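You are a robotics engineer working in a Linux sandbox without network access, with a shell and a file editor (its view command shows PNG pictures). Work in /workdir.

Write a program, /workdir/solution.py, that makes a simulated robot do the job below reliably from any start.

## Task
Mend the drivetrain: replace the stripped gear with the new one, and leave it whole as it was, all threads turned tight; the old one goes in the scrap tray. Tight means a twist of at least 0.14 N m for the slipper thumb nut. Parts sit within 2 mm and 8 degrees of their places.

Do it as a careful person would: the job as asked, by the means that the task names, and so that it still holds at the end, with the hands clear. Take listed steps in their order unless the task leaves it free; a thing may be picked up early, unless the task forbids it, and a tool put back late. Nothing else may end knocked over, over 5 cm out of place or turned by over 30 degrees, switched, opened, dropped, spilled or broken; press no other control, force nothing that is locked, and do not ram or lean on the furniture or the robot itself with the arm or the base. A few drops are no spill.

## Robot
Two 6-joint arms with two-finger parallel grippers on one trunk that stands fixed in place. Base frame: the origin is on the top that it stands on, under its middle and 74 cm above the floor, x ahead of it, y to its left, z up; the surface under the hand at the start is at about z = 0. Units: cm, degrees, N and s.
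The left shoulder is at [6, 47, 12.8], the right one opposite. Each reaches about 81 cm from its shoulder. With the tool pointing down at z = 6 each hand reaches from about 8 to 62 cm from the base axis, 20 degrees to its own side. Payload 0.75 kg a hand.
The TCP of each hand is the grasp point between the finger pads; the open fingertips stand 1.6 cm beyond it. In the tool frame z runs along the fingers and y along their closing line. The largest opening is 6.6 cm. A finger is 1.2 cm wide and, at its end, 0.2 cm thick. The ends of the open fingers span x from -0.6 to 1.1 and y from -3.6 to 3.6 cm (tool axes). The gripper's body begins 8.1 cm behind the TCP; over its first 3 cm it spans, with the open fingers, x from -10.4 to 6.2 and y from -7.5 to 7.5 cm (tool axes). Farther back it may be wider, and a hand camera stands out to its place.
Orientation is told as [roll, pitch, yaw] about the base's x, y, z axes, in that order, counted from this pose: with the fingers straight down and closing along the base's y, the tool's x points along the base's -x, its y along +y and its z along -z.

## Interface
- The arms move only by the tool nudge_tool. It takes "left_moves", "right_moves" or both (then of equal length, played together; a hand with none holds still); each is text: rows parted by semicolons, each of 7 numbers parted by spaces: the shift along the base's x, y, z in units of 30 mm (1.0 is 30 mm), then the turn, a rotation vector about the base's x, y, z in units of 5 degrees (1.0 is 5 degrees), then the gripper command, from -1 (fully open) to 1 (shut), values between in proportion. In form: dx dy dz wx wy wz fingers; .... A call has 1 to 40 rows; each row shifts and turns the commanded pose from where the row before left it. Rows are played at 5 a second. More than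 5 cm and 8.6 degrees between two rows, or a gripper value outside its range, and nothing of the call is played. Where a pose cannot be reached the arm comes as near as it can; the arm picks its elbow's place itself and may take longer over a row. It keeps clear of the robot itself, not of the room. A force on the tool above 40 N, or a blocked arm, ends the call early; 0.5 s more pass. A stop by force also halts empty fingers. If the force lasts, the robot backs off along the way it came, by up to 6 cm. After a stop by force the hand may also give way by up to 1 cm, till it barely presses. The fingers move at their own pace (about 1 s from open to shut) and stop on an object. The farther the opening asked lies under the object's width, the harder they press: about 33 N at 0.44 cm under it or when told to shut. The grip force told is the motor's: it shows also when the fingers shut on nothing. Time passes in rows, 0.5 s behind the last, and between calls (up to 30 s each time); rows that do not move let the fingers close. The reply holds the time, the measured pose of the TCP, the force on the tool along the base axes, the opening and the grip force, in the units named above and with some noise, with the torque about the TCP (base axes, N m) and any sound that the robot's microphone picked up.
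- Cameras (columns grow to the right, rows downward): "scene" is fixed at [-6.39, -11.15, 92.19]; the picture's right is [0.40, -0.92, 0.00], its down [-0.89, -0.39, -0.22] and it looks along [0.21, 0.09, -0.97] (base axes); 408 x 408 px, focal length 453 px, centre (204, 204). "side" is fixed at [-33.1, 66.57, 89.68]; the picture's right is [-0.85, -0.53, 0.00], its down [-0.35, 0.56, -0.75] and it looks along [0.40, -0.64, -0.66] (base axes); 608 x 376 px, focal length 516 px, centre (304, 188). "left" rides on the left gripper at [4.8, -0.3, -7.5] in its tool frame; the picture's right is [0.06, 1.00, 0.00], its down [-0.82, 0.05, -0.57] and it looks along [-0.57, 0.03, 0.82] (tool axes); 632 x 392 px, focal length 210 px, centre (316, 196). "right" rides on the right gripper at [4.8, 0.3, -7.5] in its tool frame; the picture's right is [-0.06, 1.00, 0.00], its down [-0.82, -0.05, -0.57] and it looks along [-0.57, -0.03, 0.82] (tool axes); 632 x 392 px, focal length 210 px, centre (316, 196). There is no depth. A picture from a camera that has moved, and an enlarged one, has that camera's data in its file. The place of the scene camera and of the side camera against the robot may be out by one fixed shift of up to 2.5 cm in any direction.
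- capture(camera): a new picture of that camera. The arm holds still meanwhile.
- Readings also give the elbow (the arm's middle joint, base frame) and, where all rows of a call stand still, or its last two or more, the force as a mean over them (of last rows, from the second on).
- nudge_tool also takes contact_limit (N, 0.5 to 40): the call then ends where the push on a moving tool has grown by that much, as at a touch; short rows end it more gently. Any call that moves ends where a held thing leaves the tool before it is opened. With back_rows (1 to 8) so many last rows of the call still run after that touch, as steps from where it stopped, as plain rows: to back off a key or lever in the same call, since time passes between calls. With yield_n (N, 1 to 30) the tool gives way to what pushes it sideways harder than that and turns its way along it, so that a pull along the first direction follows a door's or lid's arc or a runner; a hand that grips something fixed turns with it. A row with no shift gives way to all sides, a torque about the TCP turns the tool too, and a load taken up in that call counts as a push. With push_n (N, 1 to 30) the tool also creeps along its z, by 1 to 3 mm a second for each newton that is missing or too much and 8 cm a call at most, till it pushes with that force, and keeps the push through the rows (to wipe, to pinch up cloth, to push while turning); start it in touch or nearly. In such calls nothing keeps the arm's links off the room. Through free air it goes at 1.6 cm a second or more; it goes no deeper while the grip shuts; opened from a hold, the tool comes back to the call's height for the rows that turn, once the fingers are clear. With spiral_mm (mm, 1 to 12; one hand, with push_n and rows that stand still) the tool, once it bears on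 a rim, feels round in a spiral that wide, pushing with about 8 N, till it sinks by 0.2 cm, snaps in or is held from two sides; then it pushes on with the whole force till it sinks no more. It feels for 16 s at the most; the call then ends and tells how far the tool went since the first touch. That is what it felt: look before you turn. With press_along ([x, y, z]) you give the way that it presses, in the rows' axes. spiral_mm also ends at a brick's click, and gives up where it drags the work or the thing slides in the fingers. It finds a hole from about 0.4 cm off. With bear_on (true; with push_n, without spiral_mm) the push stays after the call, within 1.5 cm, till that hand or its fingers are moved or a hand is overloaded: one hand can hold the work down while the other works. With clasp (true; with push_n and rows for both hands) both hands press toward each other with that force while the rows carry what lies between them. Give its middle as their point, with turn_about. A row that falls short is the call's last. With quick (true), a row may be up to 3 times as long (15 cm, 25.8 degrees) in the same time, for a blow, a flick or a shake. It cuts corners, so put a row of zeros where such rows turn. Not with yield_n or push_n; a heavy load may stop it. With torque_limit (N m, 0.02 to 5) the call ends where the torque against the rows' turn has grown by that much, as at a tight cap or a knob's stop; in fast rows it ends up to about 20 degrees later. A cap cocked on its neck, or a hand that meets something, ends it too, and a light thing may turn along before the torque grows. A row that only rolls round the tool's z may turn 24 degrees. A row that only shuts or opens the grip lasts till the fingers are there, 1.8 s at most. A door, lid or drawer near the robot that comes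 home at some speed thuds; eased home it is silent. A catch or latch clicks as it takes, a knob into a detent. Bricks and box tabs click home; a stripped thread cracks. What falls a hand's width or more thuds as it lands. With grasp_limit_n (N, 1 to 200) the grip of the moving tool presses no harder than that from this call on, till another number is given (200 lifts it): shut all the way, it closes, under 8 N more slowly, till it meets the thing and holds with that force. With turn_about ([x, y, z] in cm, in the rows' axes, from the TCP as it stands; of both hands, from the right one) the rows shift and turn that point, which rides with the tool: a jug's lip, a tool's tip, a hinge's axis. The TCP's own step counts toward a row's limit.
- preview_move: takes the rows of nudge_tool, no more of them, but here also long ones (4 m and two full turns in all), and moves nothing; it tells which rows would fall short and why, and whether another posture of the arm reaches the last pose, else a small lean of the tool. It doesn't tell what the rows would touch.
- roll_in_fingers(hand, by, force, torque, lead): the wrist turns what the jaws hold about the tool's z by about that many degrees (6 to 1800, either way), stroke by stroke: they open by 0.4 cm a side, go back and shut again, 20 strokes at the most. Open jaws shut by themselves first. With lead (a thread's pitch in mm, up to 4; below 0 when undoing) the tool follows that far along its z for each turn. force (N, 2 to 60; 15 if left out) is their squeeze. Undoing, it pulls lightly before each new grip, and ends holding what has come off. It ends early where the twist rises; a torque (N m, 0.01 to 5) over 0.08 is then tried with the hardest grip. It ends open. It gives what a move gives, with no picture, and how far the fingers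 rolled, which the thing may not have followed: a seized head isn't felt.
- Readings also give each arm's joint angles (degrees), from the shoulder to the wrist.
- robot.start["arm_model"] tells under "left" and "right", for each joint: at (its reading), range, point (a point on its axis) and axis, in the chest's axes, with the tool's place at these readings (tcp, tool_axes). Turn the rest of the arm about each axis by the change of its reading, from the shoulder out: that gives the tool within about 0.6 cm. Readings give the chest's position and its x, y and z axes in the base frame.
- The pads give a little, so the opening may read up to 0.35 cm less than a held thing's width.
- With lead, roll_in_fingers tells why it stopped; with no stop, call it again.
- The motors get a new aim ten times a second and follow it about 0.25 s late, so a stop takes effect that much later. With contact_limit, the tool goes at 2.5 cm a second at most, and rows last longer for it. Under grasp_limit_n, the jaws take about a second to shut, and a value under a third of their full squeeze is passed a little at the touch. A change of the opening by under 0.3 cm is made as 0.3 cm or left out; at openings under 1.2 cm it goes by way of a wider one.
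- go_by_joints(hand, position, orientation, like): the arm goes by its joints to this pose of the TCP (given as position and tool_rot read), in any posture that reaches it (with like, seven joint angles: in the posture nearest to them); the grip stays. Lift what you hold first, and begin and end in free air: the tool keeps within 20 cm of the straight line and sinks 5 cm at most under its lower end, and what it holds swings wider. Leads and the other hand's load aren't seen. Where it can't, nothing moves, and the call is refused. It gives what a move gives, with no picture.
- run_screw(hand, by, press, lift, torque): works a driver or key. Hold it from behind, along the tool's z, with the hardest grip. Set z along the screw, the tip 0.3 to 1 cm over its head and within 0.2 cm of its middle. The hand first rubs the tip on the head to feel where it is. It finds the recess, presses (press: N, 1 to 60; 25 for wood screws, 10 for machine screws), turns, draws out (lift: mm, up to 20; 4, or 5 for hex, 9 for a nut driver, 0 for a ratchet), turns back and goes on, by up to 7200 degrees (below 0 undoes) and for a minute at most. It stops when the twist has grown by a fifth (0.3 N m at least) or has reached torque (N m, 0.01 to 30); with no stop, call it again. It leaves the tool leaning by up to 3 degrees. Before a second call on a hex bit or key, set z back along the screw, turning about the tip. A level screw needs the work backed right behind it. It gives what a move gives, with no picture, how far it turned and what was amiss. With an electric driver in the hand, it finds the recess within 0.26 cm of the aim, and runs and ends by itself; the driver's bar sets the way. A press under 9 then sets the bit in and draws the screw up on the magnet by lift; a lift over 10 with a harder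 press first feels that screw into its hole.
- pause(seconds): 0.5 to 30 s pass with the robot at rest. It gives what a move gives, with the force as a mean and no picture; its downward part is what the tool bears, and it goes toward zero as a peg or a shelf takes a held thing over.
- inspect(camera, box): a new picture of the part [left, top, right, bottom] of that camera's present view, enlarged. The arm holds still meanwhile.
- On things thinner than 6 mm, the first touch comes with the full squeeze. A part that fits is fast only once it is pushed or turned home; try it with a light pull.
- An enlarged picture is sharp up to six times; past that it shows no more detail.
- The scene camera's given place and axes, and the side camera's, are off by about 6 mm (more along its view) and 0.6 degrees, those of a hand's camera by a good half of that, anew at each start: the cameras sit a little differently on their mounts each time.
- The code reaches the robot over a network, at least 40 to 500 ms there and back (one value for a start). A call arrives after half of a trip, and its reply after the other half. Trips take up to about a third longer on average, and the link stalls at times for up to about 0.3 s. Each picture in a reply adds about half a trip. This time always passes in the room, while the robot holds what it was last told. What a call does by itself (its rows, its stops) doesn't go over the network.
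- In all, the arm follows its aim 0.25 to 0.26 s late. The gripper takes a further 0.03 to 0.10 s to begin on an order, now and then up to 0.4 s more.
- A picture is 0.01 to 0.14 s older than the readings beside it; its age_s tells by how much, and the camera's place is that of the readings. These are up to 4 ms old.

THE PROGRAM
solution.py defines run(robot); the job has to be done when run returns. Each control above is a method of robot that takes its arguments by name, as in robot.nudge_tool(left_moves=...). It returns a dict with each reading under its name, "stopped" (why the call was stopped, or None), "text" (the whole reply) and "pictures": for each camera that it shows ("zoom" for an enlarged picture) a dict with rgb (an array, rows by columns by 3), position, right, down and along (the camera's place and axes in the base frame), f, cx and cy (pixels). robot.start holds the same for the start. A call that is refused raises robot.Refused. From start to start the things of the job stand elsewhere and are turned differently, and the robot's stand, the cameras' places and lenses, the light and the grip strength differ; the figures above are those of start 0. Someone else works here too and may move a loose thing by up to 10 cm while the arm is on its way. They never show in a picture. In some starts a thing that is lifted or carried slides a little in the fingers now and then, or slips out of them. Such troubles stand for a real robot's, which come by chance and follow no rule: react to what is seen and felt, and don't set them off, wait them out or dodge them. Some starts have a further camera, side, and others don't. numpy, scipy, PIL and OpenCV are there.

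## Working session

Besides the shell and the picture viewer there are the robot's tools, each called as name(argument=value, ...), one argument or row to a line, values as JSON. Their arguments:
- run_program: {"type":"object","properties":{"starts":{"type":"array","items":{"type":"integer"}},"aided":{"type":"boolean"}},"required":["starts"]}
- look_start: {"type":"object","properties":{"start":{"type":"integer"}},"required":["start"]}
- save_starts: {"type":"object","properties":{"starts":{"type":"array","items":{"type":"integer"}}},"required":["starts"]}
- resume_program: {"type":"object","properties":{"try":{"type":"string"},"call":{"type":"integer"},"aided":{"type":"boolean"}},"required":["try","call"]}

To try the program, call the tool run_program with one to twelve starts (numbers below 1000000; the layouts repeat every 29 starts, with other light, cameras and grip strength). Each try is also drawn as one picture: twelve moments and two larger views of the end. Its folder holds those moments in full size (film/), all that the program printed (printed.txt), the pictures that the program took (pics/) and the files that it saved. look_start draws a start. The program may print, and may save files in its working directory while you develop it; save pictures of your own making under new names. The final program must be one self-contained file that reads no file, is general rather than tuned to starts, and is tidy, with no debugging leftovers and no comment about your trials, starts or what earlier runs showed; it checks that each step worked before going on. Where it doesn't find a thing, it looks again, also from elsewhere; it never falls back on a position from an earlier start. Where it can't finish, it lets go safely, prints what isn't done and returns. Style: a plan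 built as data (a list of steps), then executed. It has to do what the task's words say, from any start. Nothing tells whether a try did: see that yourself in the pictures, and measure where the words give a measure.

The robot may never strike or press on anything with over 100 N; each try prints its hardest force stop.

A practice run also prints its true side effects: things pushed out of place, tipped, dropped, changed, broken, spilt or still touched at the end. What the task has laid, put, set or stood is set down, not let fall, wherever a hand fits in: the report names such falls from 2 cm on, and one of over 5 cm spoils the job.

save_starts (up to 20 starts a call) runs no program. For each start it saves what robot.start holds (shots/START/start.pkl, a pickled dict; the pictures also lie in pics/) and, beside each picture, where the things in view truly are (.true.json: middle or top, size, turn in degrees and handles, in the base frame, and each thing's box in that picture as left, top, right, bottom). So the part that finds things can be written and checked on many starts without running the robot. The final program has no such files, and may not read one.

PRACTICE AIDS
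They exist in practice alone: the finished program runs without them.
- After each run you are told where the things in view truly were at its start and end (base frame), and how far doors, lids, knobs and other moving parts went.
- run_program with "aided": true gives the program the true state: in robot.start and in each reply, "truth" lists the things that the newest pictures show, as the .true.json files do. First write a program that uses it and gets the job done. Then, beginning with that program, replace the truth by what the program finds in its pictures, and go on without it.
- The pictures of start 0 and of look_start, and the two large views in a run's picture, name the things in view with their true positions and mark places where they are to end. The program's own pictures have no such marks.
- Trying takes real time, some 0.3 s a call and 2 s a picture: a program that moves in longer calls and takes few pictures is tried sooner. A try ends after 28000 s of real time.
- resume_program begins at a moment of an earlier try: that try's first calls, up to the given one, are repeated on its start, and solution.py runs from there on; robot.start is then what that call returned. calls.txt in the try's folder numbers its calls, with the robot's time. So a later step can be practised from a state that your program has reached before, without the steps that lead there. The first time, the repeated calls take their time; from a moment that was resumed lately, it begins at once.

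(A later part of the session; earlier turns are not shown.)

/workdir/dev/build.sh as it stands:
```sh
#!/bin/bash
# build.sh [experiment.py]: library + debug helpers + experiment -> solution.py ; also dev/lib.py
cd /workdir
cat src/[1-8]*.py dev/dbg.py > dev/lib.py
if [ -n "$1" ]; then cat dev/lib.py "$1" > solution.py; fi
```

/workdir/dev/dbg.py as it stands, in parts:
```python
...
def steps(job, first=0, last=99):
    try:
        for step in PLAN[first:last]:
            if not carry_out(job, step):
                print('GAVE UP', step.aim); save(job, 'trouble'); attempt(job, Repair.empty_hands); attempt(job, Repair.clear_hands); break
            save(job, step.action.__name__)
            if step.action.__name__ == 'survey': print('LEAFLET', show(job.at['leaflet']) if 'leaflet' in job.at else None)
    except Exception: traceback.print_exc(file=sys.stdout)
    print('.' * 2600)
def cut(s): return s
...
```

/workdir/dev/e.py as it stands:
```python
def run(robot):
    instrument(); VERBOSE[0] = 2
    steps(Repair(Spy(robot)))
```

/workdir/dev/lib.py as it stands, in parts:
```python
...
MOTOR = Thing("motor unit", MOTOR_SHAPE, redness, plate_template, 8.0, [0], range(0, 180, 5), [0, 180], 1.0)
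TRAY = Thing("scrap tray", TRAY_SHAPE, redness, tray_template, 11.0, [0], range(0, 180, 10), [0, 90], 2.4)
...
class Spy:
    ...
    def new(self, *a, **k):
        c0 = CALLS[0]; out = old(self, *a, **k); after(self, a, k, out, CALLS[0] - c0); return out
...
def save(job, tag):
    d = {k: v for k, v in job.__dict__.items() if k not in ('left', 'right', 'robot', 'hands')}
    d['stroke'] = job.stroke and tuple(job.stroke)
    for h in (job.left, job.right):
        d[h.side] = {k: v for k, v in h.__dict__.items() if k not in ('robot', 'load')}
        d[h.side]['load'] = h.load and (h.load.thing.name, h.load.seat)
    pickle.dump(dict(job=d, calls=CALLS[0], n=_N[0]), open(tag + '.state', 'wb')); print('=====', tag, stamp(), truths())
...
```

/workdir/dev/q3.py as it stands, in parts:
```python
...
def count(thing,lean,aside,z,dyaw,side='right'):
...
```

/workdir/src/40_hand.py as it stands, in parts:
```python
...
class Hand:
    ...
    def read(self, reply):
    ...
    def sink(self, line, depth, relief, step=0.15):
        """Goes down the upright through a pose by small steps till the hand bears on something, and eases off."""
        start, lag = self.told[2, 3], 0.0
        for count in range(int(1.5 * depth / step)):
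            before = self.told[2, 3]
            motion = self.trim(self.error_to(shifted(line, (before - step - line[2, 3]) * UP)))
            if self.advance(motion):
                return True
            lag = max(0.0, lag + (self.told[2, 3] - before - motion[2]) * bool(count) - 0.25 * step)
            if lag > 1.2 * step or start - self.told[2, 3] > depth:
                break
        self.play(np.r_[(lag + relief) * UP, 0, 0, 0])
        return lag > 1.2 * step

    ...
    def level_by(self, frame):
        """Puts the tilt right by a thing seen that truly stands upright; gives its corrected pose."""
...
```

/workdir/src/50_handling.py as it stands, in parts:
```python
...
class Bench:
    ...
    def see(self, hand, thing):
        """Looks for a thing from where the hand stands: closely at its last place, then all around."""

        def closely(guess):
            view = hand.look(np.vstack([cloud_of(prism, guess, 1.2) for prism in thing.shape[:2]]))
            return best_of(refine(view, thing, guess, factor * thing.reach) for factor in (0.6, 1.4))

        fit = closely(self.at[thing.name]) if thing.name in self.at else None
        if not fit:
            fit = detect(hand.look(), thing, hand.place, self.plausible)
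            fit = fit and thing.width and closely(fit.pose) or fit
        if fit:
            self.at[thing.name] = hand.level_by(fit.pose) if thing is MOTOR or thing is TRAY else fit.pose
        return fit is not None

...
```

```bash
cd /workdir; sed -n 198,272p runs/045_start4009/printed.txt | cut -c1-170; sed -n 302,325p runs/045_start4009/printed.txt | cut -c1-170; tail -12 runs/045_start4009/printed.txt | cut -c1-170; python3 -c "
from PIL import Image, ImageDraw
import glob
ns=[30,31,34,37,38,39,40,46,47,48,49,50]
o=Image.new('RGB',(3*500,4*310))
for i,n in enumerate(ns):
    im=Image.open(glob.glob('runs/045_start4009/v%03d_*.jpg'%n)[0]).convert('RGB').resize((500,310)); ImageDraw.Draw(im).text((5,5),str(n),fill=(0,255,0)); o.paste(im,((i%3)*500,(i//3)*310))
o.save('/tmp/v.png')"
```

```text
  !! c184 stopped in row 11 (right hand): the held thing left the tool; the commanded pose is now the measured one None []
c184 t325 rise 2.40 r [17.432 -5.977  9.305] yaw -78.8 lean 36.1 J1 65.5 F [-0. -2.  0.] Mz -0.17 gap 1.94 
Trying to lift the stripped gear off: the stripped gear has slipped from the fingers.
c185 t326 gap r [17.269 -5.999  9.294] yaw -78.2 lean 36.3 J1 65.7 F [0. 3. 2.] Mz 0.04 gap 6.6 
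c186 t328 rise 4.21 r [17.287 -5.974 13.391] yaw -78.3 lean 36.0 J1 65.7 F [ 1.  1. -7.] Mz -0.15 gap 6.6 
  see v031 r motor unit [16.36 -5.87 -0.46] lean [-0. -0.] yaw -88.7 share 0.99 228 tilt [1.2 2. ]
  see v034 r stripped gear WIDE [16.04 -5.88  6.89] lean [ 0.5 -1. ] yaw 24.7 share 0.70 81 tilt [1.2 2. ]
  SEEN stripped gear on motor unit [-0.    -0.324  7.345]
c191 t332 gap r [17.304 -5.929 13.545] yaw -78.3 lean 36.5 J1 65.7 F [ 0.  2. -6.] Mz -0.14 gap 6.6 
  grip [16.4 -5.9  7.6] -77 36 ease 0.07
  see v035 r motor unit [16.37 -5.89 -0.49] lean [0. 0.] yaw -88.7 share 0.98 227 tilt [1.3 2.1]
   go r [16.5 -6.5 11. ] in 0.2 n 3  [ 0.03 -0.04 -0.01  0.18 -0.21  0.09]
  see v036 r motor unit [16.25 -5.85 -0.44] lean [-0. -0.] yaw -88.3 share 0.99 225 tilt [1.1 1.9]
   go r [16.4 -6.5  8.5] in 0.15 n 2  [ 0.07  0.04  0.06 -0.44 -0.04 -0.4 ]
  see v037 r motor unit [16.12 -5.82 -0.4 ] lean [0. 0.] yaw -88.0 share 0.98 210 tilt [1.  1.7]
c200 t341 gap r [16.016 -5.848  7.533] yaw -76.4 lean 36.3 J1 66.9 F [-1. -2.  5.] Mz 0.12 gap 4.85 
  grasp stripped gear [-0.    0.11 -0.44] lean [0. 0.] yaw -11.6 gap 4.85
c201 t345 rise 2.40 r [16.172 -5.823 10.076] yaw -76.4 lean 36.3 J1 66.8 F [ 2.  6. -4.] Mz 0.19 gap 4.88 
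  LOAD NOT SEEN v038 stripped gear [-0.    0.11 -0.44] lean [0.3 0.4] yaw -11.6 share 0.98 210 gap 4.88 
Trying to lift the stripped gear off: the check did not bear it out.
c203 t347 rise 3.38 r [16.258 -5.832 13.295] yaw -76.9 lean 36.3 J1 66.8 F [ 0.  2. -6.] Mz -0.17 gap 4.73 
   go r [ 24.  -30.   20.1] in 1.0 n 1  [ 0.09 -0.42 -0.75 -0.15 -1.87 -0.18]
   go r [ 22.6 -40.2  20.4] in 1.0 n 1  [-0.34  0.17  0.05 -0.74  1.18  0.17]
   go r [ 22.6 -40.2   7.9] in 1.0 n 1  [-0.07 -0.1  -0.04 -0.15 -0.26 -0.08]
  LOAD NOT SEEN v040 stripped gear [-0.    0.11 -0.44] lean [0.1 0.4] yaw -11.6 share 0.98 210 gap 4.73 
   go r [ 22.6 -40.3   4.1] in 0.5 n 1  [-0.    0.07 -0.1   0.19 -0.05  0.37]
c210 t356 step -0.15 r [ 21.891 -40.181   3.177] yaw -19.5 lean 36.3 J1 6.5 F [1. 0. 5.] Mz 0.08 gap 4.73 
c211 t357 step -0.15 r [ 21.973 -40.12    2.976] yaw -19.6 lean 36.3 J1 6.6 F [ 1. -2.  5.] Mz 0.18 gap 4.73 
c212 t358 step -0.15 r [ 21.993 -40.07    2.806] yaw -19.6 lean 36.3 J1 6.7 F [ 0. -1.  4.] Mz 0.17 gap 4.71 
c213 t359 step -0.15 r [ 21.918 -40.074   2.699] yaw -19.4 lean 36.3 J1 6.8 F [1. 0. 5.] Mz -0.07 gap 4.71 
c214 t360 step -0.15 r [ 21.937 -40.093   2.58 ] yaw -19.4 lean 36.3 J1 6.8 F [ 0. -0.  3.] Mz -0.05 gap 4.71 
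c215 t361 step -0.15 r [ 22.051 -40.095   2.529] yaw -19.4 lean 36.3 J1 6.8 F [ 8.  1. -3.] Mz -0.04 gap 4.71 
c216 t362 step -0.15 r [ 21.843 -40.124   2.295] yaw -19.5 lean 36.3 J1 6.8 F [ 2. -1.  4.] Mz 0.03 gap 4.71 
c217 t363 step -0.15 r [ 21.861 -40.155   2.066] yaw -19.6 lean 36.3 J1 6.8 F [-0. -0.  5.] Mz 0.11 gap 4.71 
c218 t363 step -0.15 r [ 21.934 -40.156   1.904] yaw -19.6 lean 36.3 J1 6.8 F [-1. -1.  4.] Mz 0.06 gap 4.71 
c219 t364 step -0.15 r [ 21.943 -40.068   1.784] yaw -19.4 lean 36.3 J1 7.0 F [-0. -1.  4.] Mz 0.17 gap 4.71 
c220 t365 step -0.15 r [ 21.954 -39.981   1.585] yaw -19.7 lean 36.3 J1 6.9 F [ 0. -0.  4.] Mz 0.06 gap 4.71 
c221 t366 step -0.15 r [ 22.025 -40.118   1.495] yaw -20.1 lean 36.3 J1 6.5 F [ 0. -0.  4.] Mz -0.07 gap 4.71 
c222 t367 step -0.15 r [ 21.866 -40.104   1.348] yaw -19.2 lean 36.3 J1 7.2 F [-1. -1.  4.] Mz -0.01 gap 4.71 
c223 t368 step -0.15 r [ 22.055 -40.112   1.264] yaw -19.9 lean 36.3 J1 6.6 F [1. 0. 5.] Mz 0.15 gap 4.71 
c224 t369 step -0.15 r [ 21.934 -40.141   1.075] yaw -20.0 lean 36.3 J1 6.6 F [3. 1. 4.] Mz 0.12 gap 4.71 
c225 t370 step -0.15 r [ 21.898 -40.139   0.883] yaw -19.8 lean 36.3 J1 6.6 F [2. 1. 6.] Mz 0.16 gap 4.71 
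c226 t370 step -0.15 r [ 21.856 -40.105   0.835] yaw -20.3 lean 36.3 J1 6.5 F [-4. -2. 14.] Mz 0.11 gap 4.71 
c227 t371 step -0.15 r [ 21.855 -40.067   0.785] yaw -20.4 lean 36.3 J1 6.6 F [-1. -1. 18.] Mz -0.04 gap 4.73 
c228 t372 step -0.15 r [ 21.927 -40.02    0.663] yaw -20.2 lean 36.3 J1 6.8 F [-1. -0. 18.] Mz -0.05 gap 4.74 
c229 t373 step -0.15 r [ 21.955 -39.987   0.513] yaw -19.6 lean 36.3 J1 7.1 F [-2.  0. 17.] Mz -0.19 gap 4.78 
c230 t374 step -0.15 r [ 21.985 -39.998   0.475] yaw -20.0 lean 36.3 J1 6.8 F [-5.  2. 25.] Mz -0.11 gap 4.78 
c231 t375 step -0.15 r [ 21.995 -39.997   0.475] yaw -20.1 lean 36.3 J1 6.8 F [-6.  3. 27.] Mz -0.19 gap 4.78 
c232 t376 sank True in 23 r [ 21.974 -40.009   0.496] yaw -19.6 lean 36.3 J1 6.8 F [2. 3. 8.] Mz -0.32 gap 4.78 
c233 t377 gap r [ 22.015 -39.86    0.525] yaw -19.2 lean 36.4 J1 7.1 F [3. 6. 4.] Mz -0.08 gap 5.7 
c234 t378 rise 3.00 r [ 22.423 -40.352   3.52 ] yaw -18.1 lean 35.1 J1 6.6 F [-0.  1. -8.] Mz -0.09 gap 5.78 
c235 t381 rise 9.98 r [ 22.668 -40.318  13.548] yaw -18.1 lean 34.9 J1 6.5 F [ 1.  0. -6.] Mz 0.0 gap 5.78 
  see v041 r motor unit [15.33 -5.72 -0.21] lean [-0.  0.] yaw -88.9 share 1.00 55 tilt [ 2.  -0.2]
  see v042 r stripped gear [ 22.17 -40.3   -0.41] lean [-0.8  0.3] yaw -42.5 share 0.95 110 tilt [ 2.  -0.2]
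  SEEN stripped gear on motor unit [34.706  6.171 -0.197]
  see v043 r motor unit [15.33 -5.72 -0.22] lean [0. 0.] yaw -88.9 share 1.00 55 tilt [ 2.  -0.2]
  see v044 r stripped gear [ 22.17 -40.31  -0.39] lean [-1.8  0.4] yaw -42.2 share 0.90 104 tilt [ 2.  -0.2]
  SEEN stripped gear on motor unit [34.716  6.172 -0.171]
===== lift_old_gear c239 t381 
  see v045 r scrap tray [  9.69 -26.94   0.2 ] lean [ 0. -0.] yaw 101.2 share 0.82 65 tilt [ 8.  -0.7]
  see v048 r stripped gear WIDE [ 22.31 -38.78  -0.29] lean [1. 0.] yaw 17.8 share 0.90 94 tilt [ 8.  -0.7]
  SEEN stripped gear on scrap tray [-14.069 -10.079  -0.492]
c244 t386 gap r [ 22.722 -40.202  13.676] yaw -18.7 lean 35.7 J1 6.5 F [ 2.  0. -5.] Mz -0.02 gap 6.58 
   go r [ 22.5 -38.9  14.6] in 1.0 n 1  [ 0.27 -0.06  0.05  0.25 -3.06 -0.65]
  see v049 r stripped gear [ 22.47 -38.76  -0.26] lean [2.7 0. ] yaw 16.9 share 0.94 89 tilt [7.8 1.8]
   go r [ 22.7 -38.8   5.4] in 0.4 n 1  [ 0.2   0.14  0.36  0.5  -0.54  0.48]
  see v051 r stripped gear WIDE NONE tilt [7.8 1.9]
c250 t394 rise 9.59 r [ 22.269 -38.903  13.693] yaw -20.5 lean 11.8 J1 25.3 F [ 2.  1. -6.] Mz 0.0 gap 6.58 
   go r [ 24.4 -42.   21. ] in 1.0 n 1  [-0.34 -0.04  0.15 -0.51  0.43  0.05]
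  see v052 r stripped gear [ 22.45 -38.29   0.12] lean [ 2.4 -0.2] yaw 15.8 share 0.92 99 tilt [8.  0.7]
   go r [ 22.7 -38.4  14.6] in 1.0 n 1  [ 0.23  0.1  -0.29  0.44 -0.96 -0.01]
  see v053 r stripped gear [ 22.46 -38.71  -0.28] lean [3.5 0.3] yaw 16.8 share 0.92 84 tilt [7.8 2. ]
   go r [ 22.7 -38.8   5.3] in 0.4 n 1  [ 0.2   0.11  0.32  0.55 -0.47 -0.02]
  see v056 r stripped gear WIDE [ 17.56 -38.24   0.06] lean [4.1 1.6] yaw 17.4 share 0.99 115 tilt [7.8 1.9]
c259 t405 rise 9.56 r [ 22.416 -38.824  13.652] yaw -20.5 lean 11.4 J1 25.6 F [ 1. -0. -6.] Mz 0.01 gap 6.58 
  LOAD NOT SEEN v070 stripped gear [-0.03 -0.87 -0.63] lean [-0.7  0.5] yaw 67.7 share 0.94 109 gap 4.88 
c297 t449 rise 11.81 r [ 17.917 -38.244  13.496] yaw 9.5 lean 27.4 J1 29.0 F [ 0. -0. -6.] Mz -0.02 gap 4.88 
   go r [ 15.4 -26.8  14.5] in 1.0 n 1  [-0.24  0.23  0.52  1.65 -1.57  0.1 ]
  see v071 r scrap tray [ 10.66 -28.17  -0.2 ] lean [0. 0.] yaw 101.8 share 0.97 74 tilt [2.4 2.4]
   go r [ 11.2 -28.1   8.8] in 0.6 n 1  [-0.09  0.2  -0.24  0.01  0.36  0.03]
  see v072 r scrap tray [ 10.72 -28.09  -0.25] lean [-0. -0.] yaw 102.3 share 1.00 87 tilt [1.9 2. ]
  LOAD NOT SEEN v073 stripped gear [-0.01 -0.87 -0.64] lean [-0.5 -0.8] yaw 67.7 share 1.00 87 gap 4.88 
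   go r [ 10.2 -27.3   4.3] in 0.5 n 1  [ 0.08  0.18  0.19  0.61 -0.32  0.12]
c304 t457 step -0.15 r [  9.625 -27.377   2.947] yaw 9.9 lean 27.4 J1 59.9 F [1. 0. 5.] Mz 0.16 gap 4.88 
c305 t458 step -0.15 r [  9.648 -27.476   2.796] yaw 10.5 lean 27.4 J1 60.1 F [-1. -3.  3.] Mz -0.02 gap 4.88 
c306 t458 step -0.15 r [  9.667 -27.46    2.597] yaw 10.4 lean 27.4 J1 60.1 F [-3. -4.  3.] Mz -0.04 gap 4.88 
c307 t459 step -0.15 r [  9.915 -27.112   2.656] yaw 10.0 lean 27.4 J1 60.1 F [ 4.  6. -3.] Mz 0.15 gap 4.88 
c308 t460 sank True in 5 r [  9.783 -27.211   2.996] yaw 10.1 lean 27.4 J1 60.1 F [ 2.  2. -7.] Mz -0.09 gap 4.88 
c309 t461 gap r [  9.772 -27.23    3.066] yaw 10.0 lean 26.6 J1 60.1 F [ 1.  4. -7.] Mz -0.13 gap 5.78 
c310 t463 rise 3.00 r [  9.925 -26.956   6.135] yaw 10.2 lean 26.4 J1 60.1 F [ 0.  1. -7.] Mz -0.16 gap 5.78 
c311 t464 rise 7.37 r [ 10.085 -26.834  13.335] yaw 10.2 lean 26.4 J1 60.0 F [-0.  2. -6.] Mz -0.09 gap 5.78 
  see v074 r scrap tray [ 10.81 -28.02  -0.31] lean [0. 0.] yaw 101.7 share 1.00 109 tilt [2.1 2.3]
  see v075 r stripped gear [  9.69 -27.37  -0.12] lean [ 0.6 -0.3] yaw 76.8 share 0.65 75 tilt [2.1 2.3]
  SEEN stripped gear on scrap tray [0.862 0.959 0.192]
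===== scrap_old_gear c313 t464 
   go r [ 22.  -32.   23.1] in 1.0 n 1  [ 0.01 -0.36 -0.09 -0.88  0.43  0.01]
   go l [21.4  4.  22. ] in 1.0 n 2  [-0.11  0.26  0.12  0.    0.1   0.  ]
  see v077 l motor unit WIDE [17.21 -7.15 -1.21] lean [-0. -0.] yaw -86.8 share 1.00 187 tilt [-2.3  4.7]
c319 t474 gap l [21.084  3.736 21.11 ] yaw 0.2 lean 24.5 J1 62.7 F [ 2. -4. -4.] Mz 0.08 gap 6.6 
c596 t869 twist -9 r [16.947 -6.113  9.27 ] yaw -10.3 lean 20.1 J1 67.4 F [ 6. 13. -1.] Mz 0.4 gap 2.09 
T 0.13 -10 0.25 0.34 2.09
c597 t870 gap r [16.926 -6.113  9.29 ] yaw -11.9 lean 19.0 J1 67.4 F [ 3.  9. -3.] Mz 0.07 gap 3.98 
c598 t872 rise 3.00 r [17.044 -5.777 12.351] yaw -11.8 lean 19.2 J1 67.3 F [ 1.  2. -6.] Mz -0.12 gap 3.98 
  see v129 r motor unit [16.95 -6.1  -0.4 ] lean [0. 0.] yaw -89.4 share 0.99 154 tilt [1.6 2.7]
  see v130 r nut [16.97 -6.12  8.1 ] lean [-0.5 -0.6] yaw -129.5 share 1.00 62 tilt [1.6 2.7]
  SEEN nut on motor unit [0.021 0.016 8.5  ]
===== tighten_nut c600 t872 
c601 t874 rise 1.15 r [17.075 -5.777 13.501] yaw -11.8 lean 19.1 J1 67.3 F [ 1.  3. -6.] Mz -0.09 gap 3.98 
   go r [ 22.  -32.   23.1] in 1.0 n 1  [-0.01 -0.23 -0.88 -2.3   0.33 -0.33]
===== clear_hands c602 t877 
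..........................................................................................................................................................................
```

View /tmp/v.png

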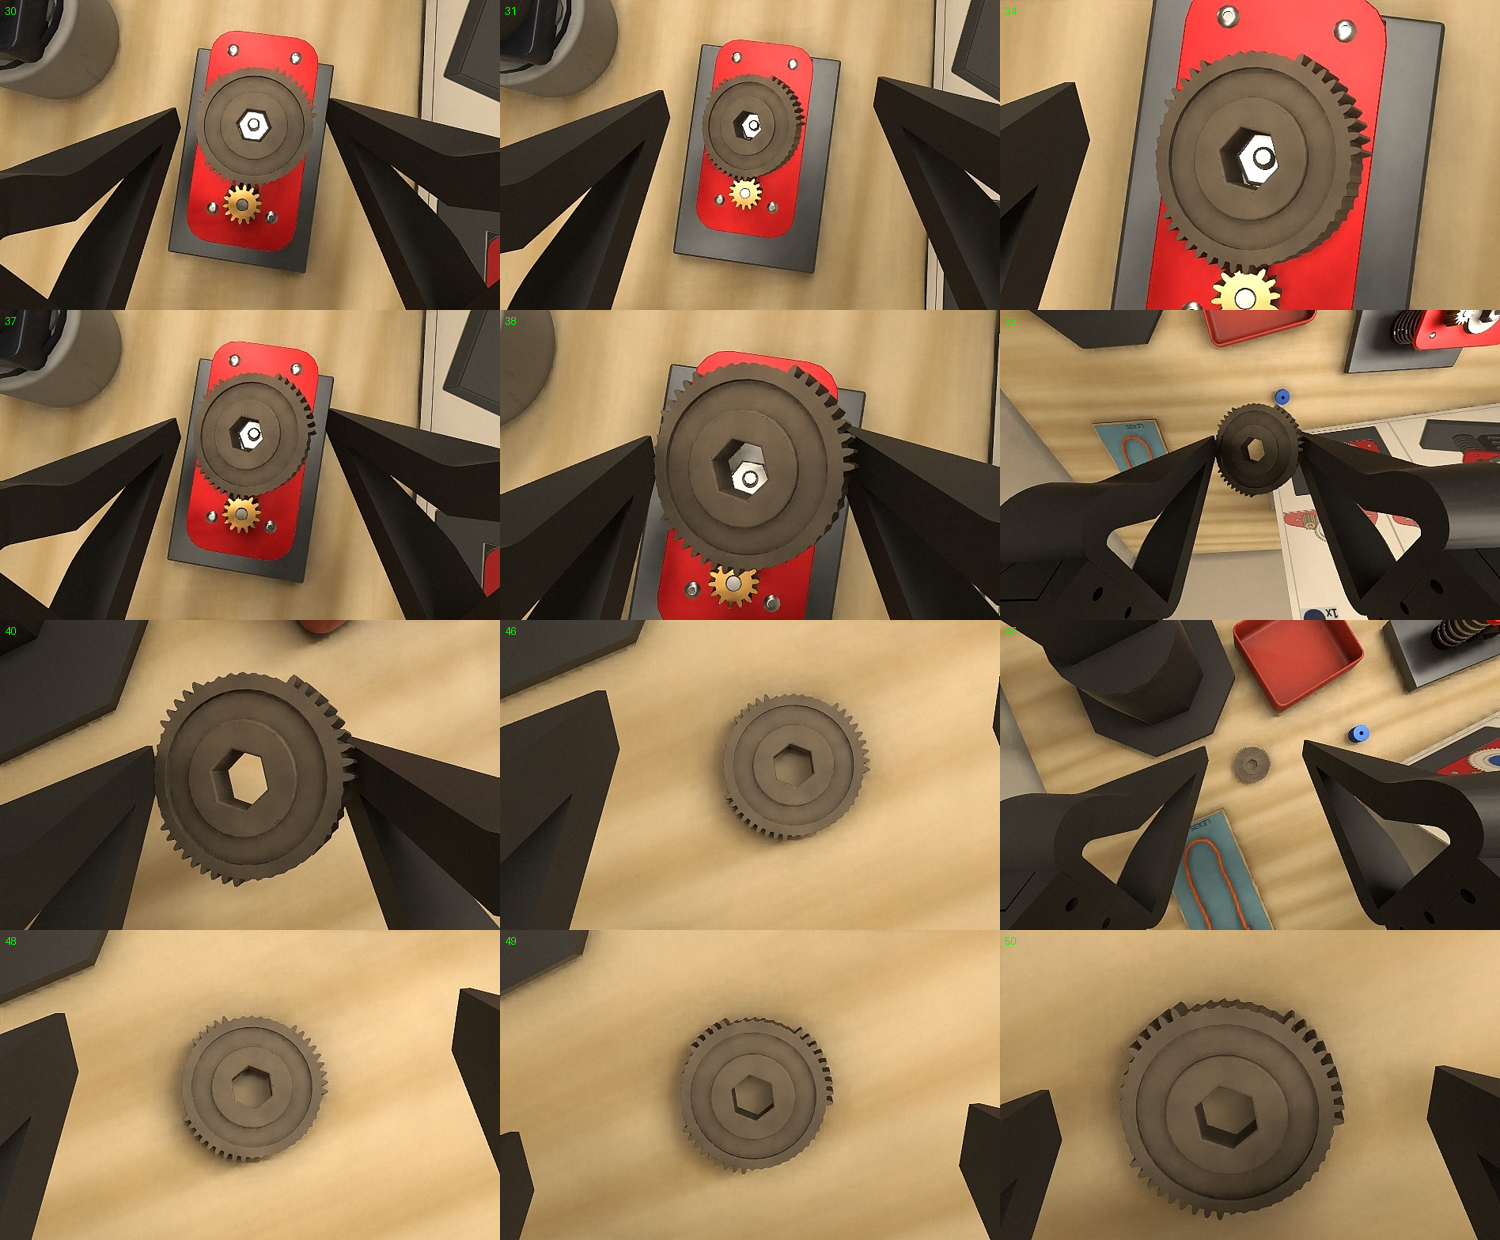

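```bash
cd /workdir; cat > dev/q10.py <<'EOF'
import re,glob
import numpy as np
rows=[]
for d in sorted(glob.glob('runs/03[5679]_start*')+glob.glob('runs/04[05]_start*')):
    steps=[]
    for l in open(d+'/printed.txt'):
        m=re.match(r'c\d+ t\d+ (step \S+|sank \w+ in \d+) (\w) \[([^\]]*)\].*F \[([^\]]*)\].*gap (\S+)',l)
        if not m: continue
        p=np.array(m[3].split(),float); F=np.array(m[4].split(),float)
        if m[1].startswith('step'): steps.append((p[2],F[2],float(m[1].split()[1])))
        else:
            if steps: rows.append((d[5:],m[2],float(m[5]),m[1],np.array(steps)))
            steps=[]
for r in rows:
    s=r[4]
    if s[-1,1]<8 or 'False' in r[3]: print(r[:4],'z',s[:,0].round(2)[-6:],'F',s[:,1][-6:],'cmd',s[:,2][-6:])
print(len(rows))
for name,sel in (('bench',lambda r:r[4][-1,0]<5),('gear',lambda r:r[4][-1,0]>5 and r[2]>4),('nut',lambda r:r[4][-1,0]>5 and r[2]<4)):
    F=np.array([r[4][-1,1] for r in rows if sel(r)]); print(name,len(F),np.percentile(F,[0,5,50,95,100]))
EOF
python3 dev/q10.py
```

```text
('035_start17', 'r', 1.98, 'sank True in 6') z [9.78 9.42 9.31 9.3  9.29] F [ 2.  1.  1. -4. -3.] cmd [-0.15 -0.15 -0.15 -0.15 -0.15]
('035_start18', 'r', 2.13, 'sank True in 6') z [11.14 10.88 10.47 10.47 10.47] F [-3. -2.  0.  1.  4.] cmd [-0.15 -0.15 -0.15 -0.15 -0.15]
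('035_start19', 'r', 2.05, 'sank True in 3') z [10.14 10.22] F [-2. -4.] cmd [-0.15 -0.15]
('035_start19', 'r', 1.95, 'sank True in 2') z [9.72 9.67] F [ 2. -2.] cmd [-0.15 -0.15]
('035_start20', 'l', 4.9, 'sank True in 12') z [8.69 8.5  8.4  8.22 8.21 8.2 ] F [5. 2. 2. 4. 1. 7.] cmd [-0.15 -0.15 -0.15 -0.15 -0.15 -0.15]
('035_start22', 'l', 4.9, 'sank True in 7') z [9.43 9.34 9.16 8.96 8.96 8.93] F [-2. -1. -1.  3.  4.  4.] cmd [-0.15 -0.15 -0.15 -0.15 -0.15 -0.15]
('035_start22', 'l', 4.9, 'sank True in 7') z [9.43 9.26 9.02 8.95 8.9  8.88] F [-0.  1. -1.  4.  4.  5.] cmd [-0.15 -0.15 -0.15 -0.15 -0.15 -0.15]
('035_start22', 'l', 4.9, 'sank True in 11') z [8.9  8.72 8.43 8.27 8.29 8.26] F [-0.  5.  4.  6.  9.  4.] cmd [-0.15 -0.15 -0.15 -0.15 -0.15 -0.15]
('035_start22', 'r', 1.98, 'sank True in 5') z [9.73 9.52 9.5  9.49] F [ 2.  4. 10.  5.] cmd [-0.15 -0.15 -0.15 -0.15]
('035_start23', 'r', 2.0, 'sank True in 4') z [9.58 9.59 9.54] F [0. 0. 2.] cmd [-0.15 -0.15 -0.15]
('035_start26', 'r', 1.97, 'sank True in 6') z [9.26 8.98 8.94 8.93 8.92] F [5. 2. 2. 4. 7.] cmd [-0.15 -0.15 -0.15 -0.15 -0.15]
('035_start27', 'r', 2.07, 'sank True in 6') z [10.68 10.4  10.29 10.28 10.28] F [ 3. -1.  0.  7.  5.] cmd [-0.15 -0.15 -0.15 -0.15 -0.15]
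('035_start4', 'l', 4.88, 'sank True in 6') z [9.4  9.43 9.32 9.18 9.18] F [-0. -0. -1. -0.  2.] cmd [-0.15 -0.15 -0.15 -0.15 -0.15]
('035_start4', 'l', 4.88, 'sank True in 6') z [9.8  9.76 9.75 9.6  9.55] F [-3.  4.  4.  4.  2.] cmd [-0.15 -0.15 -0.15 -0.15 -0.15]
('035_start4', 'l', 4.88, 'sank True in 6') z [9.75 9.65 9.62 9.56 9.52] F [0. 2. 1. 4. 2.] cmd [-0.15 -0.15 -0.15 -0.15 -0.15]
('035_start4', 'l', 4.88, 'sank True in 7') z [9.69 9.39 9.31 9.2  9.2  9.19] F [-1.  1.  4.  3.  7.  7.] cmd [-0.12 -0.15 -0.15 -0.15 -0.15 -0.15]
('035_start4', 'r', 1.96, 'sank True in 5') z [9.78 9.46 9.46 9.46] F [ 4. -2.  3.  3.] cmd [-0.15 -0.15 -0.15 -0.15]
('035_start7', 'l', 4.88, 'sank True in 7') z [8.41 8.15 7.81 7.44 7.45 7.45] F [ 4.  4.  5.  2. -2. -1.] cmd [-0.15 -0.15 -0.15 -0.15 -0.15 -0.15]
('035_start9', 'l', 4.9, 'sank True in 8') z [9.37 9.26 9.12 9.   9.   8.99] F [2. 1. 5. 3. 2. 7.] cmd [-0.15 -0.15 -0.15 -0.15 -0.15 -0.15]
('035_start9', 'l', 4.9, 'sank True in 14') z [8.68 8.55 8.39 8.36 8.36 8.36] F [ 4.  4.  6. 10.  6.  6.] cmd [-0.15 -0.15 -0.15 -0.1  -0.15 -0.15]
('036_start15', 'r', 1.97, 'sank True in 7') z [10.61 10.29 10.27 10.11 10.11 10.11] F [3. 2. 2. 1. 2. 3.] cmd [-0.15 -0.15 -0.15 -0.14 -0.15 -0.15]
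('036_start17', 'r', 1.98, 'sank True in 15') z [0.48 0.28 0.22 0.17 0.12 0.16] F [ 6.  4. 16. 25. 33.  3.] cmd [-0.15 -0.15 -0.15 -0.15 -0.15 -0.15]
('036_start17', 'r', 1.98, 'sank True in 6') z [9.5  9.42 9.46 9.28 9.28] F [ 1.  2.  2. 11.  6.] cmd [-0.15 -0.15 -0.15 -0.15 -0.15]
('036_start18', 'r', 2.13, 'sank True in 5') z [1.8  1.63 1.34 1.43] F [ 4.  4.  3. -3.] cmd [-0.15 -0.15 -0.15 -0.15]
('036_start18', 'l', 4.9, 'sank True in 7') z [9.45 9.08 9.04 8.93 8.87 8.86] F [ 0. -2.  4. -1. -3.  4.] cmd [-0.15 -0.15 -0.15 -0.15 -0.11 -0.15]
('036_start18', 'r', 2.13, 'sank True in 4') z [11.29 11.29 11.29] F [-1.  1.  3.] cmd [-0.15 -0.15 -0.15]
('036_start18', 'r', 1.98, 'sank True in 5') z [10.83 10.6  10.6  10.6 ] F [ 1. -3. -1.  4.] cmd [-0.15 -0.15 -0.15 -0.15]
('036_start20', 'l', 4.9, 'sank True in 12') z [8.76 8.5  8.26 8.18 8.18 8.18] F [5. 4. 4. 9. 4. 5.] cmd [-0.15 -0.15 -0.15 -0.15 -0.15 -0.15]
('036_start21', 'r', 1.96, 'sank True in 7') z [9.85 9.81 9.64 9.63 9.51 9.51] F [3. 3. 0. 2. 2. 6.] cmd [-0.15 -0.15 -0.15 -0.15 -0.15 -0.15]
('036_start22', 'r', 2.09, 'sank True in 5') z [9.92 9.74 9.72 9.7 ] F [0. 3. 2. 3.] cmd [-0.15 -0.15 -0.15 -0.15]
('036_start25', 'l', 4.86, 'sank True in 8') z [8.7  8.6  8.43 8.32 8.33 8.31] F [ 2.  2. -0.  1.  2.  2.] cmd [-0.15 -0.15 -0.15 -0.15 -0.15 -0.15]
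('036_start25', 'r', 2.0, 'sank True in 8') z [11.   10.9  10.86 10.72 10.71 10.72] F [-2.  4.  4.  9. 12.  4.] cmd [-0.15 -0.15 -0.15 -0.15 -0.15 -0.15]
('036_start26', 'l', 4.86, 'sank True in 7') z [9.59 9.5  9.28 9.04 9.01 9.  ] F [-3. -1. -1.  3.  1.  4.] cmd [-0.15 -0.15 -0.15 -0.15 -0.15 -0.15]
('036_start26', 'l', 4.86, 'sank True in 14') z [8.97 8.74 8.56 8.38 8.38 8.38] F [ 4.  4.  4.  1. 10.  5.] cmd [-0.15 -0.15 -0.15 -0.15 -0.15 -0.15]
('036_start28', 'l', 4.86, 'sank True in 8') z [10.08  9.98  9.96  9.78  9.78  9.78] F [-2.  6.  3.  1.  3.  7.] cmd [-0.15 -0.15 -0.15 -0.15 -0.15 -0.15]
('036_start28', 'l', 4.86, 'sank True in 11') z [9.62 9.48 9.24 9.16 9.15 9.14] F [ 5.  5.  5. 11.  8.  6.] cmd [-0.15 -0.15 -0.15 -0.15 -0.15 -0.15]
('036_start28', 'r', 1.98, 'sank True in 7') z [10.19 10.18 10.07  9.91  9.9   9.9 ] F [-0. -0.  0.  8.  3.  4.] cmd [-0.15 -0.15 -0.15 -0.15 -0.15 -0.15]
('037_start1002', 'l', 4.88, 'sank True in 7') z [8.9  8.76 8.63 8.47 8.47 8.47] F [-1.  4.  2.  2.  4.  5.] cmd [-0.15 -0.15 -0.15 -0.15 -0.15 -0.15]
('037_start1002', 'r', 1.96, 'sank True in 6') z [10.86 10.65 10.46 10.46 10.46] F [-1.  0. -1.  1.  5.] cmd [-0.15 -0.15 -0.15 -0.15 -0.15]
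('037_start1003', 'r', 1.98, 'sank True in 13') z [0.62 0.4  0.23 0.12 0.11 0.13] F [ 5.  6.  4. 15. 24.  6.] cmd [-0.15 -0.15 -0.15 -0.15 -0.15 -0.15]
('037_start1004', 'r', 2.11, 'sank True in 5') z [10.87 10.44 10.44 10.44] F [ 3.  1.  1. -3.] cmd [-0.15 -0.15 -0.15 -0.15]
('037_start1005', 'l', 4.87, 'sank True in 6') z [8.8  8.47 8.4  8.38 8.37] F [5. 3. 5. 5. 6.] cmd [-0.15 -0.15 -0.15 -0.15 -0.15]
('037_start1006', 'l', 4.9, 'sank True in 11') z [8.85 8.72 8.59 8.31 8.29 8.29] F [ 4.  4.  4.  4. 10.  5.] cmd [-0.15 -0.15 -0.15 -0.15 -0.15 -0.15]
('037_start1006', 'r', 1.97, 'sank True in 7') z [11.   10.72 10.59 10.59 10.48 10.46] F [ 4. -3.  2.  3.  4.  5.] cmd [-0.15 -0.15 -0.15 -0.15 -0.15 -0.15]
('037_start1007', 'l', 4.86, 'sank True in 12') z [8.91 8.57 8.42 8.34 8.32 8.31] F [4. 1. 3. 4. 5. 6.] cmd [-0.15 -0.15 -0.15 -0.15 -0.15 -0.15]
('037_start1007', 'r', 1.97, 'sank True in 6') z [10.51 10.32 10.04 10.06 10.06] F [ 2. -3.  1.  1. -1.] cmd [-0.15 -0.15 -0.15 -0.15 -0.15]
('037_start1009', 'r', 1.97, 'sank True in 3') z [9.76 9.7  9.47] F [-3.  4.  3.] cmd [-0.15 -0.15 -0.15]
('037_start1011', 'l', 4.88, 'sank True in 11') z [8.04 7.88 7.68 7.51 7.48 7.48] F [ 4.  4.  2.  3. 11. -3.] cmd [-0.15 -0.15 -0.15 -0.15 -0.15 -0.15]
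('037_start1011', 'r', 1.99, 'sank True in 7') z [11.12 11.05 10.75 10.57 10.57 10.57] F [5. 5. 3. 4. 7. 3.] cmd [-0.15 -0.15 -0.15 -0.15 -0.15 -0.15]
('037_start1012', 'r', 2.11, 'sank True in 6') z [1.61 1.48 1.26 1.1  1.2 ] F [ 4.  4.  2.  4. -4.] cmd [-0.14 -0.15 -0.15 -0.15 -0.15]
('039_start2001', 'r', 1.97, 'sank True in 6') z [10.45 10.23 10.02 10.02 10.02] F [ 1.  1.  6. -1.  5.] cmd [-0.15 -0.15 -0.15 -0.15 -0.15]
('039_start2002', 'l', 4.91, 'sank True in 11') z [8.81 8.66 8.48 8.34 8.32 8.33] F [4. 5. 5. 4. 5. 6.] cmd [-0.15 -0.15 -0.15 -0.15 -0.15 -0.15]
('039_start2004', 'l', 4.88, 'sank True in 12') z [8.94 8.74 8.61 8.61 8.59 8.59] F [5. 1. 5. 9. 9. 7.] cmd [-0.15 -0.15 -0.15 -0.15 -0.12 -0.15]
('039_start2005', 'r', 4.88, 'sank True in 4') z [1.68 1.41 1.67] F [ 1.  3. -3.] cmd [-0.15 -0.15 -0.15]
('039_start2006', 'r', 1.97, 'sank True in 5') z [2.5  2.37 2.14 2.2 ] F [ 4.  4.  3. -3.] cmd [-0.15 -0.15 -0.15 -0.15]
('039_start2007', 'r', 2.07, 'sank True in 6') z [10.35 10.16  9.94  9.93  9.93] F [ 0. -1. -0.  2.  7.] cmd [-0.15 -0.15 -0.15 -0.15 -0.15]
('039_start2010', 'l', 4.91, 'sank True in 9') z [9.26 9.13 8.98 8.94 8.92 8.82] F [-0. -1. -4.  4. -2. -2.] cmd [-0.15 -0.15 -0.1  -0.15 -0.15 -0.15]
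('039_start2010', 'l', 4.91, 'sank True in 11') z [9.3  9.15 8.59 8.53 8.54 8.54] F [ 4.  4. -2. -1.  2.  4.] cmd [-0.15 -0.15 -0.15 -0.15 -0.15 -0.15]
('039_start2010', 'r', 1.95, 'sank True in 7') z [11.02 10.89 10.66 10.48 10.49 10.48] F [-1.  3.  5.  3.  2.  2.] cmd [-0.15 -0.15 -0.15 -0.15 -0.15 -0.15]
('039_start2011', 'l', 4.88, 'sank True in 7') z [9.03 8.97 8.62 8.62 8.57 8.56] F [-2. -2. -1. -1.  4.  4.] cmd [-0.15 -0.15 -0.15 -0.15 -0.15 -0.15]
('039_start2011', 'l', 4.88, 'sank True in 4') z [9.2  9.2  9.18] F [ 0.  4. -2.] cmd [-0.15 -0.15 -0.15]
('039_start2011', 'l', 4.88, 'sank True in 4') z [9.54 9.54 9.51] F [1. 0. 1.] cmd [-0.15 -0.15 -0.15]
('039_start2011', 'l', 4.88, 'sank True in 13') z [8.54 8.36 8.2  8.13 8.12 8.12] F [2. 5. 1. 3. 5. 4.] cmd [-0.15 -0.15 -0.15 -0.15 -0.15 -0.15]
('039_start2011', 'r', 2.0, 'sank True in 6') z [10.17 10.    9.95  9.95  9.86] F [-1. -1. -0.  1.  6.] cmd [-0.15 -0.15 -0.15 -0.15 -0.15]
('039_start2012', 'r', 1.95, 'sank True in 7') z [10.34 10.23 10.15  9.89  9.87  9.86] F [-3. -1. -0. -6.  0.  4.] cmd [-0.15 -0.15 -0.15 -0.15 -0.15 -0.15]
('040_start2002', 'l', 4.91, 'sank True in 13') z [8.62 8.59 8.54 8.43 8.35 8.35] F [2. 5. 4. 4. 3. 6.] cmd [-0.15 -0.15 -0.15 -0.15 -0.15 -0.15]
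('040_start2007', 'r', 1.97, 'sank True in 7') z [10.45 10.32 10.13  9.99  9.98  9.98] F [-1.  1. -1. -1.  4.  6.] cmd [-0.15 -0.15 -0.15 -0.15 -0.15 -0.15]
('040_start2013', 'l', 4.87, 'sank True in 7') z [9.23 8.98 8.77 8.53 8.51 8.51] F [1. 2. 4. 5. 2. 4.] cmd [-0.15 -0.15 -0.15 -0.15 -0.15 -0.15]
('045_start4008', 'r', 1.98, 'sank True in 7') z [10.73 10.58 10.38 10.03 10.01 10.  ] F [-1. -1. -2. -6.  1.  2.] cmd [-0.15 -0.15 -0.15 -0.15 -0.15 -0.15]
('045_start4009', 'r', 4.88, 'sank True in 5') z [2.95 2.8  2.6  2.66] F [ 5.  3.  3. -3.] cmd [-0.15 -0.15 -0.15 -0.15]
('045_start4009', 'l', 4.86, 'sank True in 9') z [8.06 7.81 7.63 7.34 7.34 7.34] F [5. 1. 2. 8. 9. 5.] cmd [-0.15 -0.15 -0.15 -0.15 -0.15 -0.15]
245
bench 109 [-4.   4.2 20.  31.  36. ]
gear 80 [-3.   0.9  8.  13.  17. ]
nut 56 [-4.   -2.25  6.5  13.   15.  ]
```

```bash
cd /workdir; python3 - <<'EOF'
def sub(p,a,b):
    s=open(p).read(); assert s.count(a)==1,(p,a); open(p,'w').write(s.replace(a,b))
sub('src/40_hand.py',"            lag = max(0.0, lag + (self.told[2, 3] - before - motion[2]) * bool(count) - 0.25 * step)\n",
"            short = min(self.told[2, 3] - before - motion[2], step) if count else 0.0\n            lag = max(0.0, lag + short - 0.25 * step)\n")
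sub('src/50_handling.py',"            self.at[thing.name] = hand.level_by(fit.pose) if thing is MOTOR or thing is TRAY else fit.pose\n",
"            shows_upright = (thing is MOTOR or thing is TRAY) and fit.share > 0.9\n            self.at[thing.name] = hand.level_by(fit.pose) if shows_upright else fit.pose\n")
EOF
sed -i "s/print('.' \* 2600)/print('.' * 60)/" dev/dbg.py; grep -n "def cut" -B3 dev/dbg.py | head; sed -i "s/print('.' \* 60)/print(' ' * 2600)/" dev/dbg.py; dev/build.sh dev/e.py
```

```text
108-            if step.action.__name__ == 'survey': print('LEAFLET', show(job.at['leaflet']) if 'leaflet' in job.at else None)
109-    except Exception: traceback.print_exc(file=sys.stdout)
110-    print('.' * 60)
111:def cut(s): return s
```

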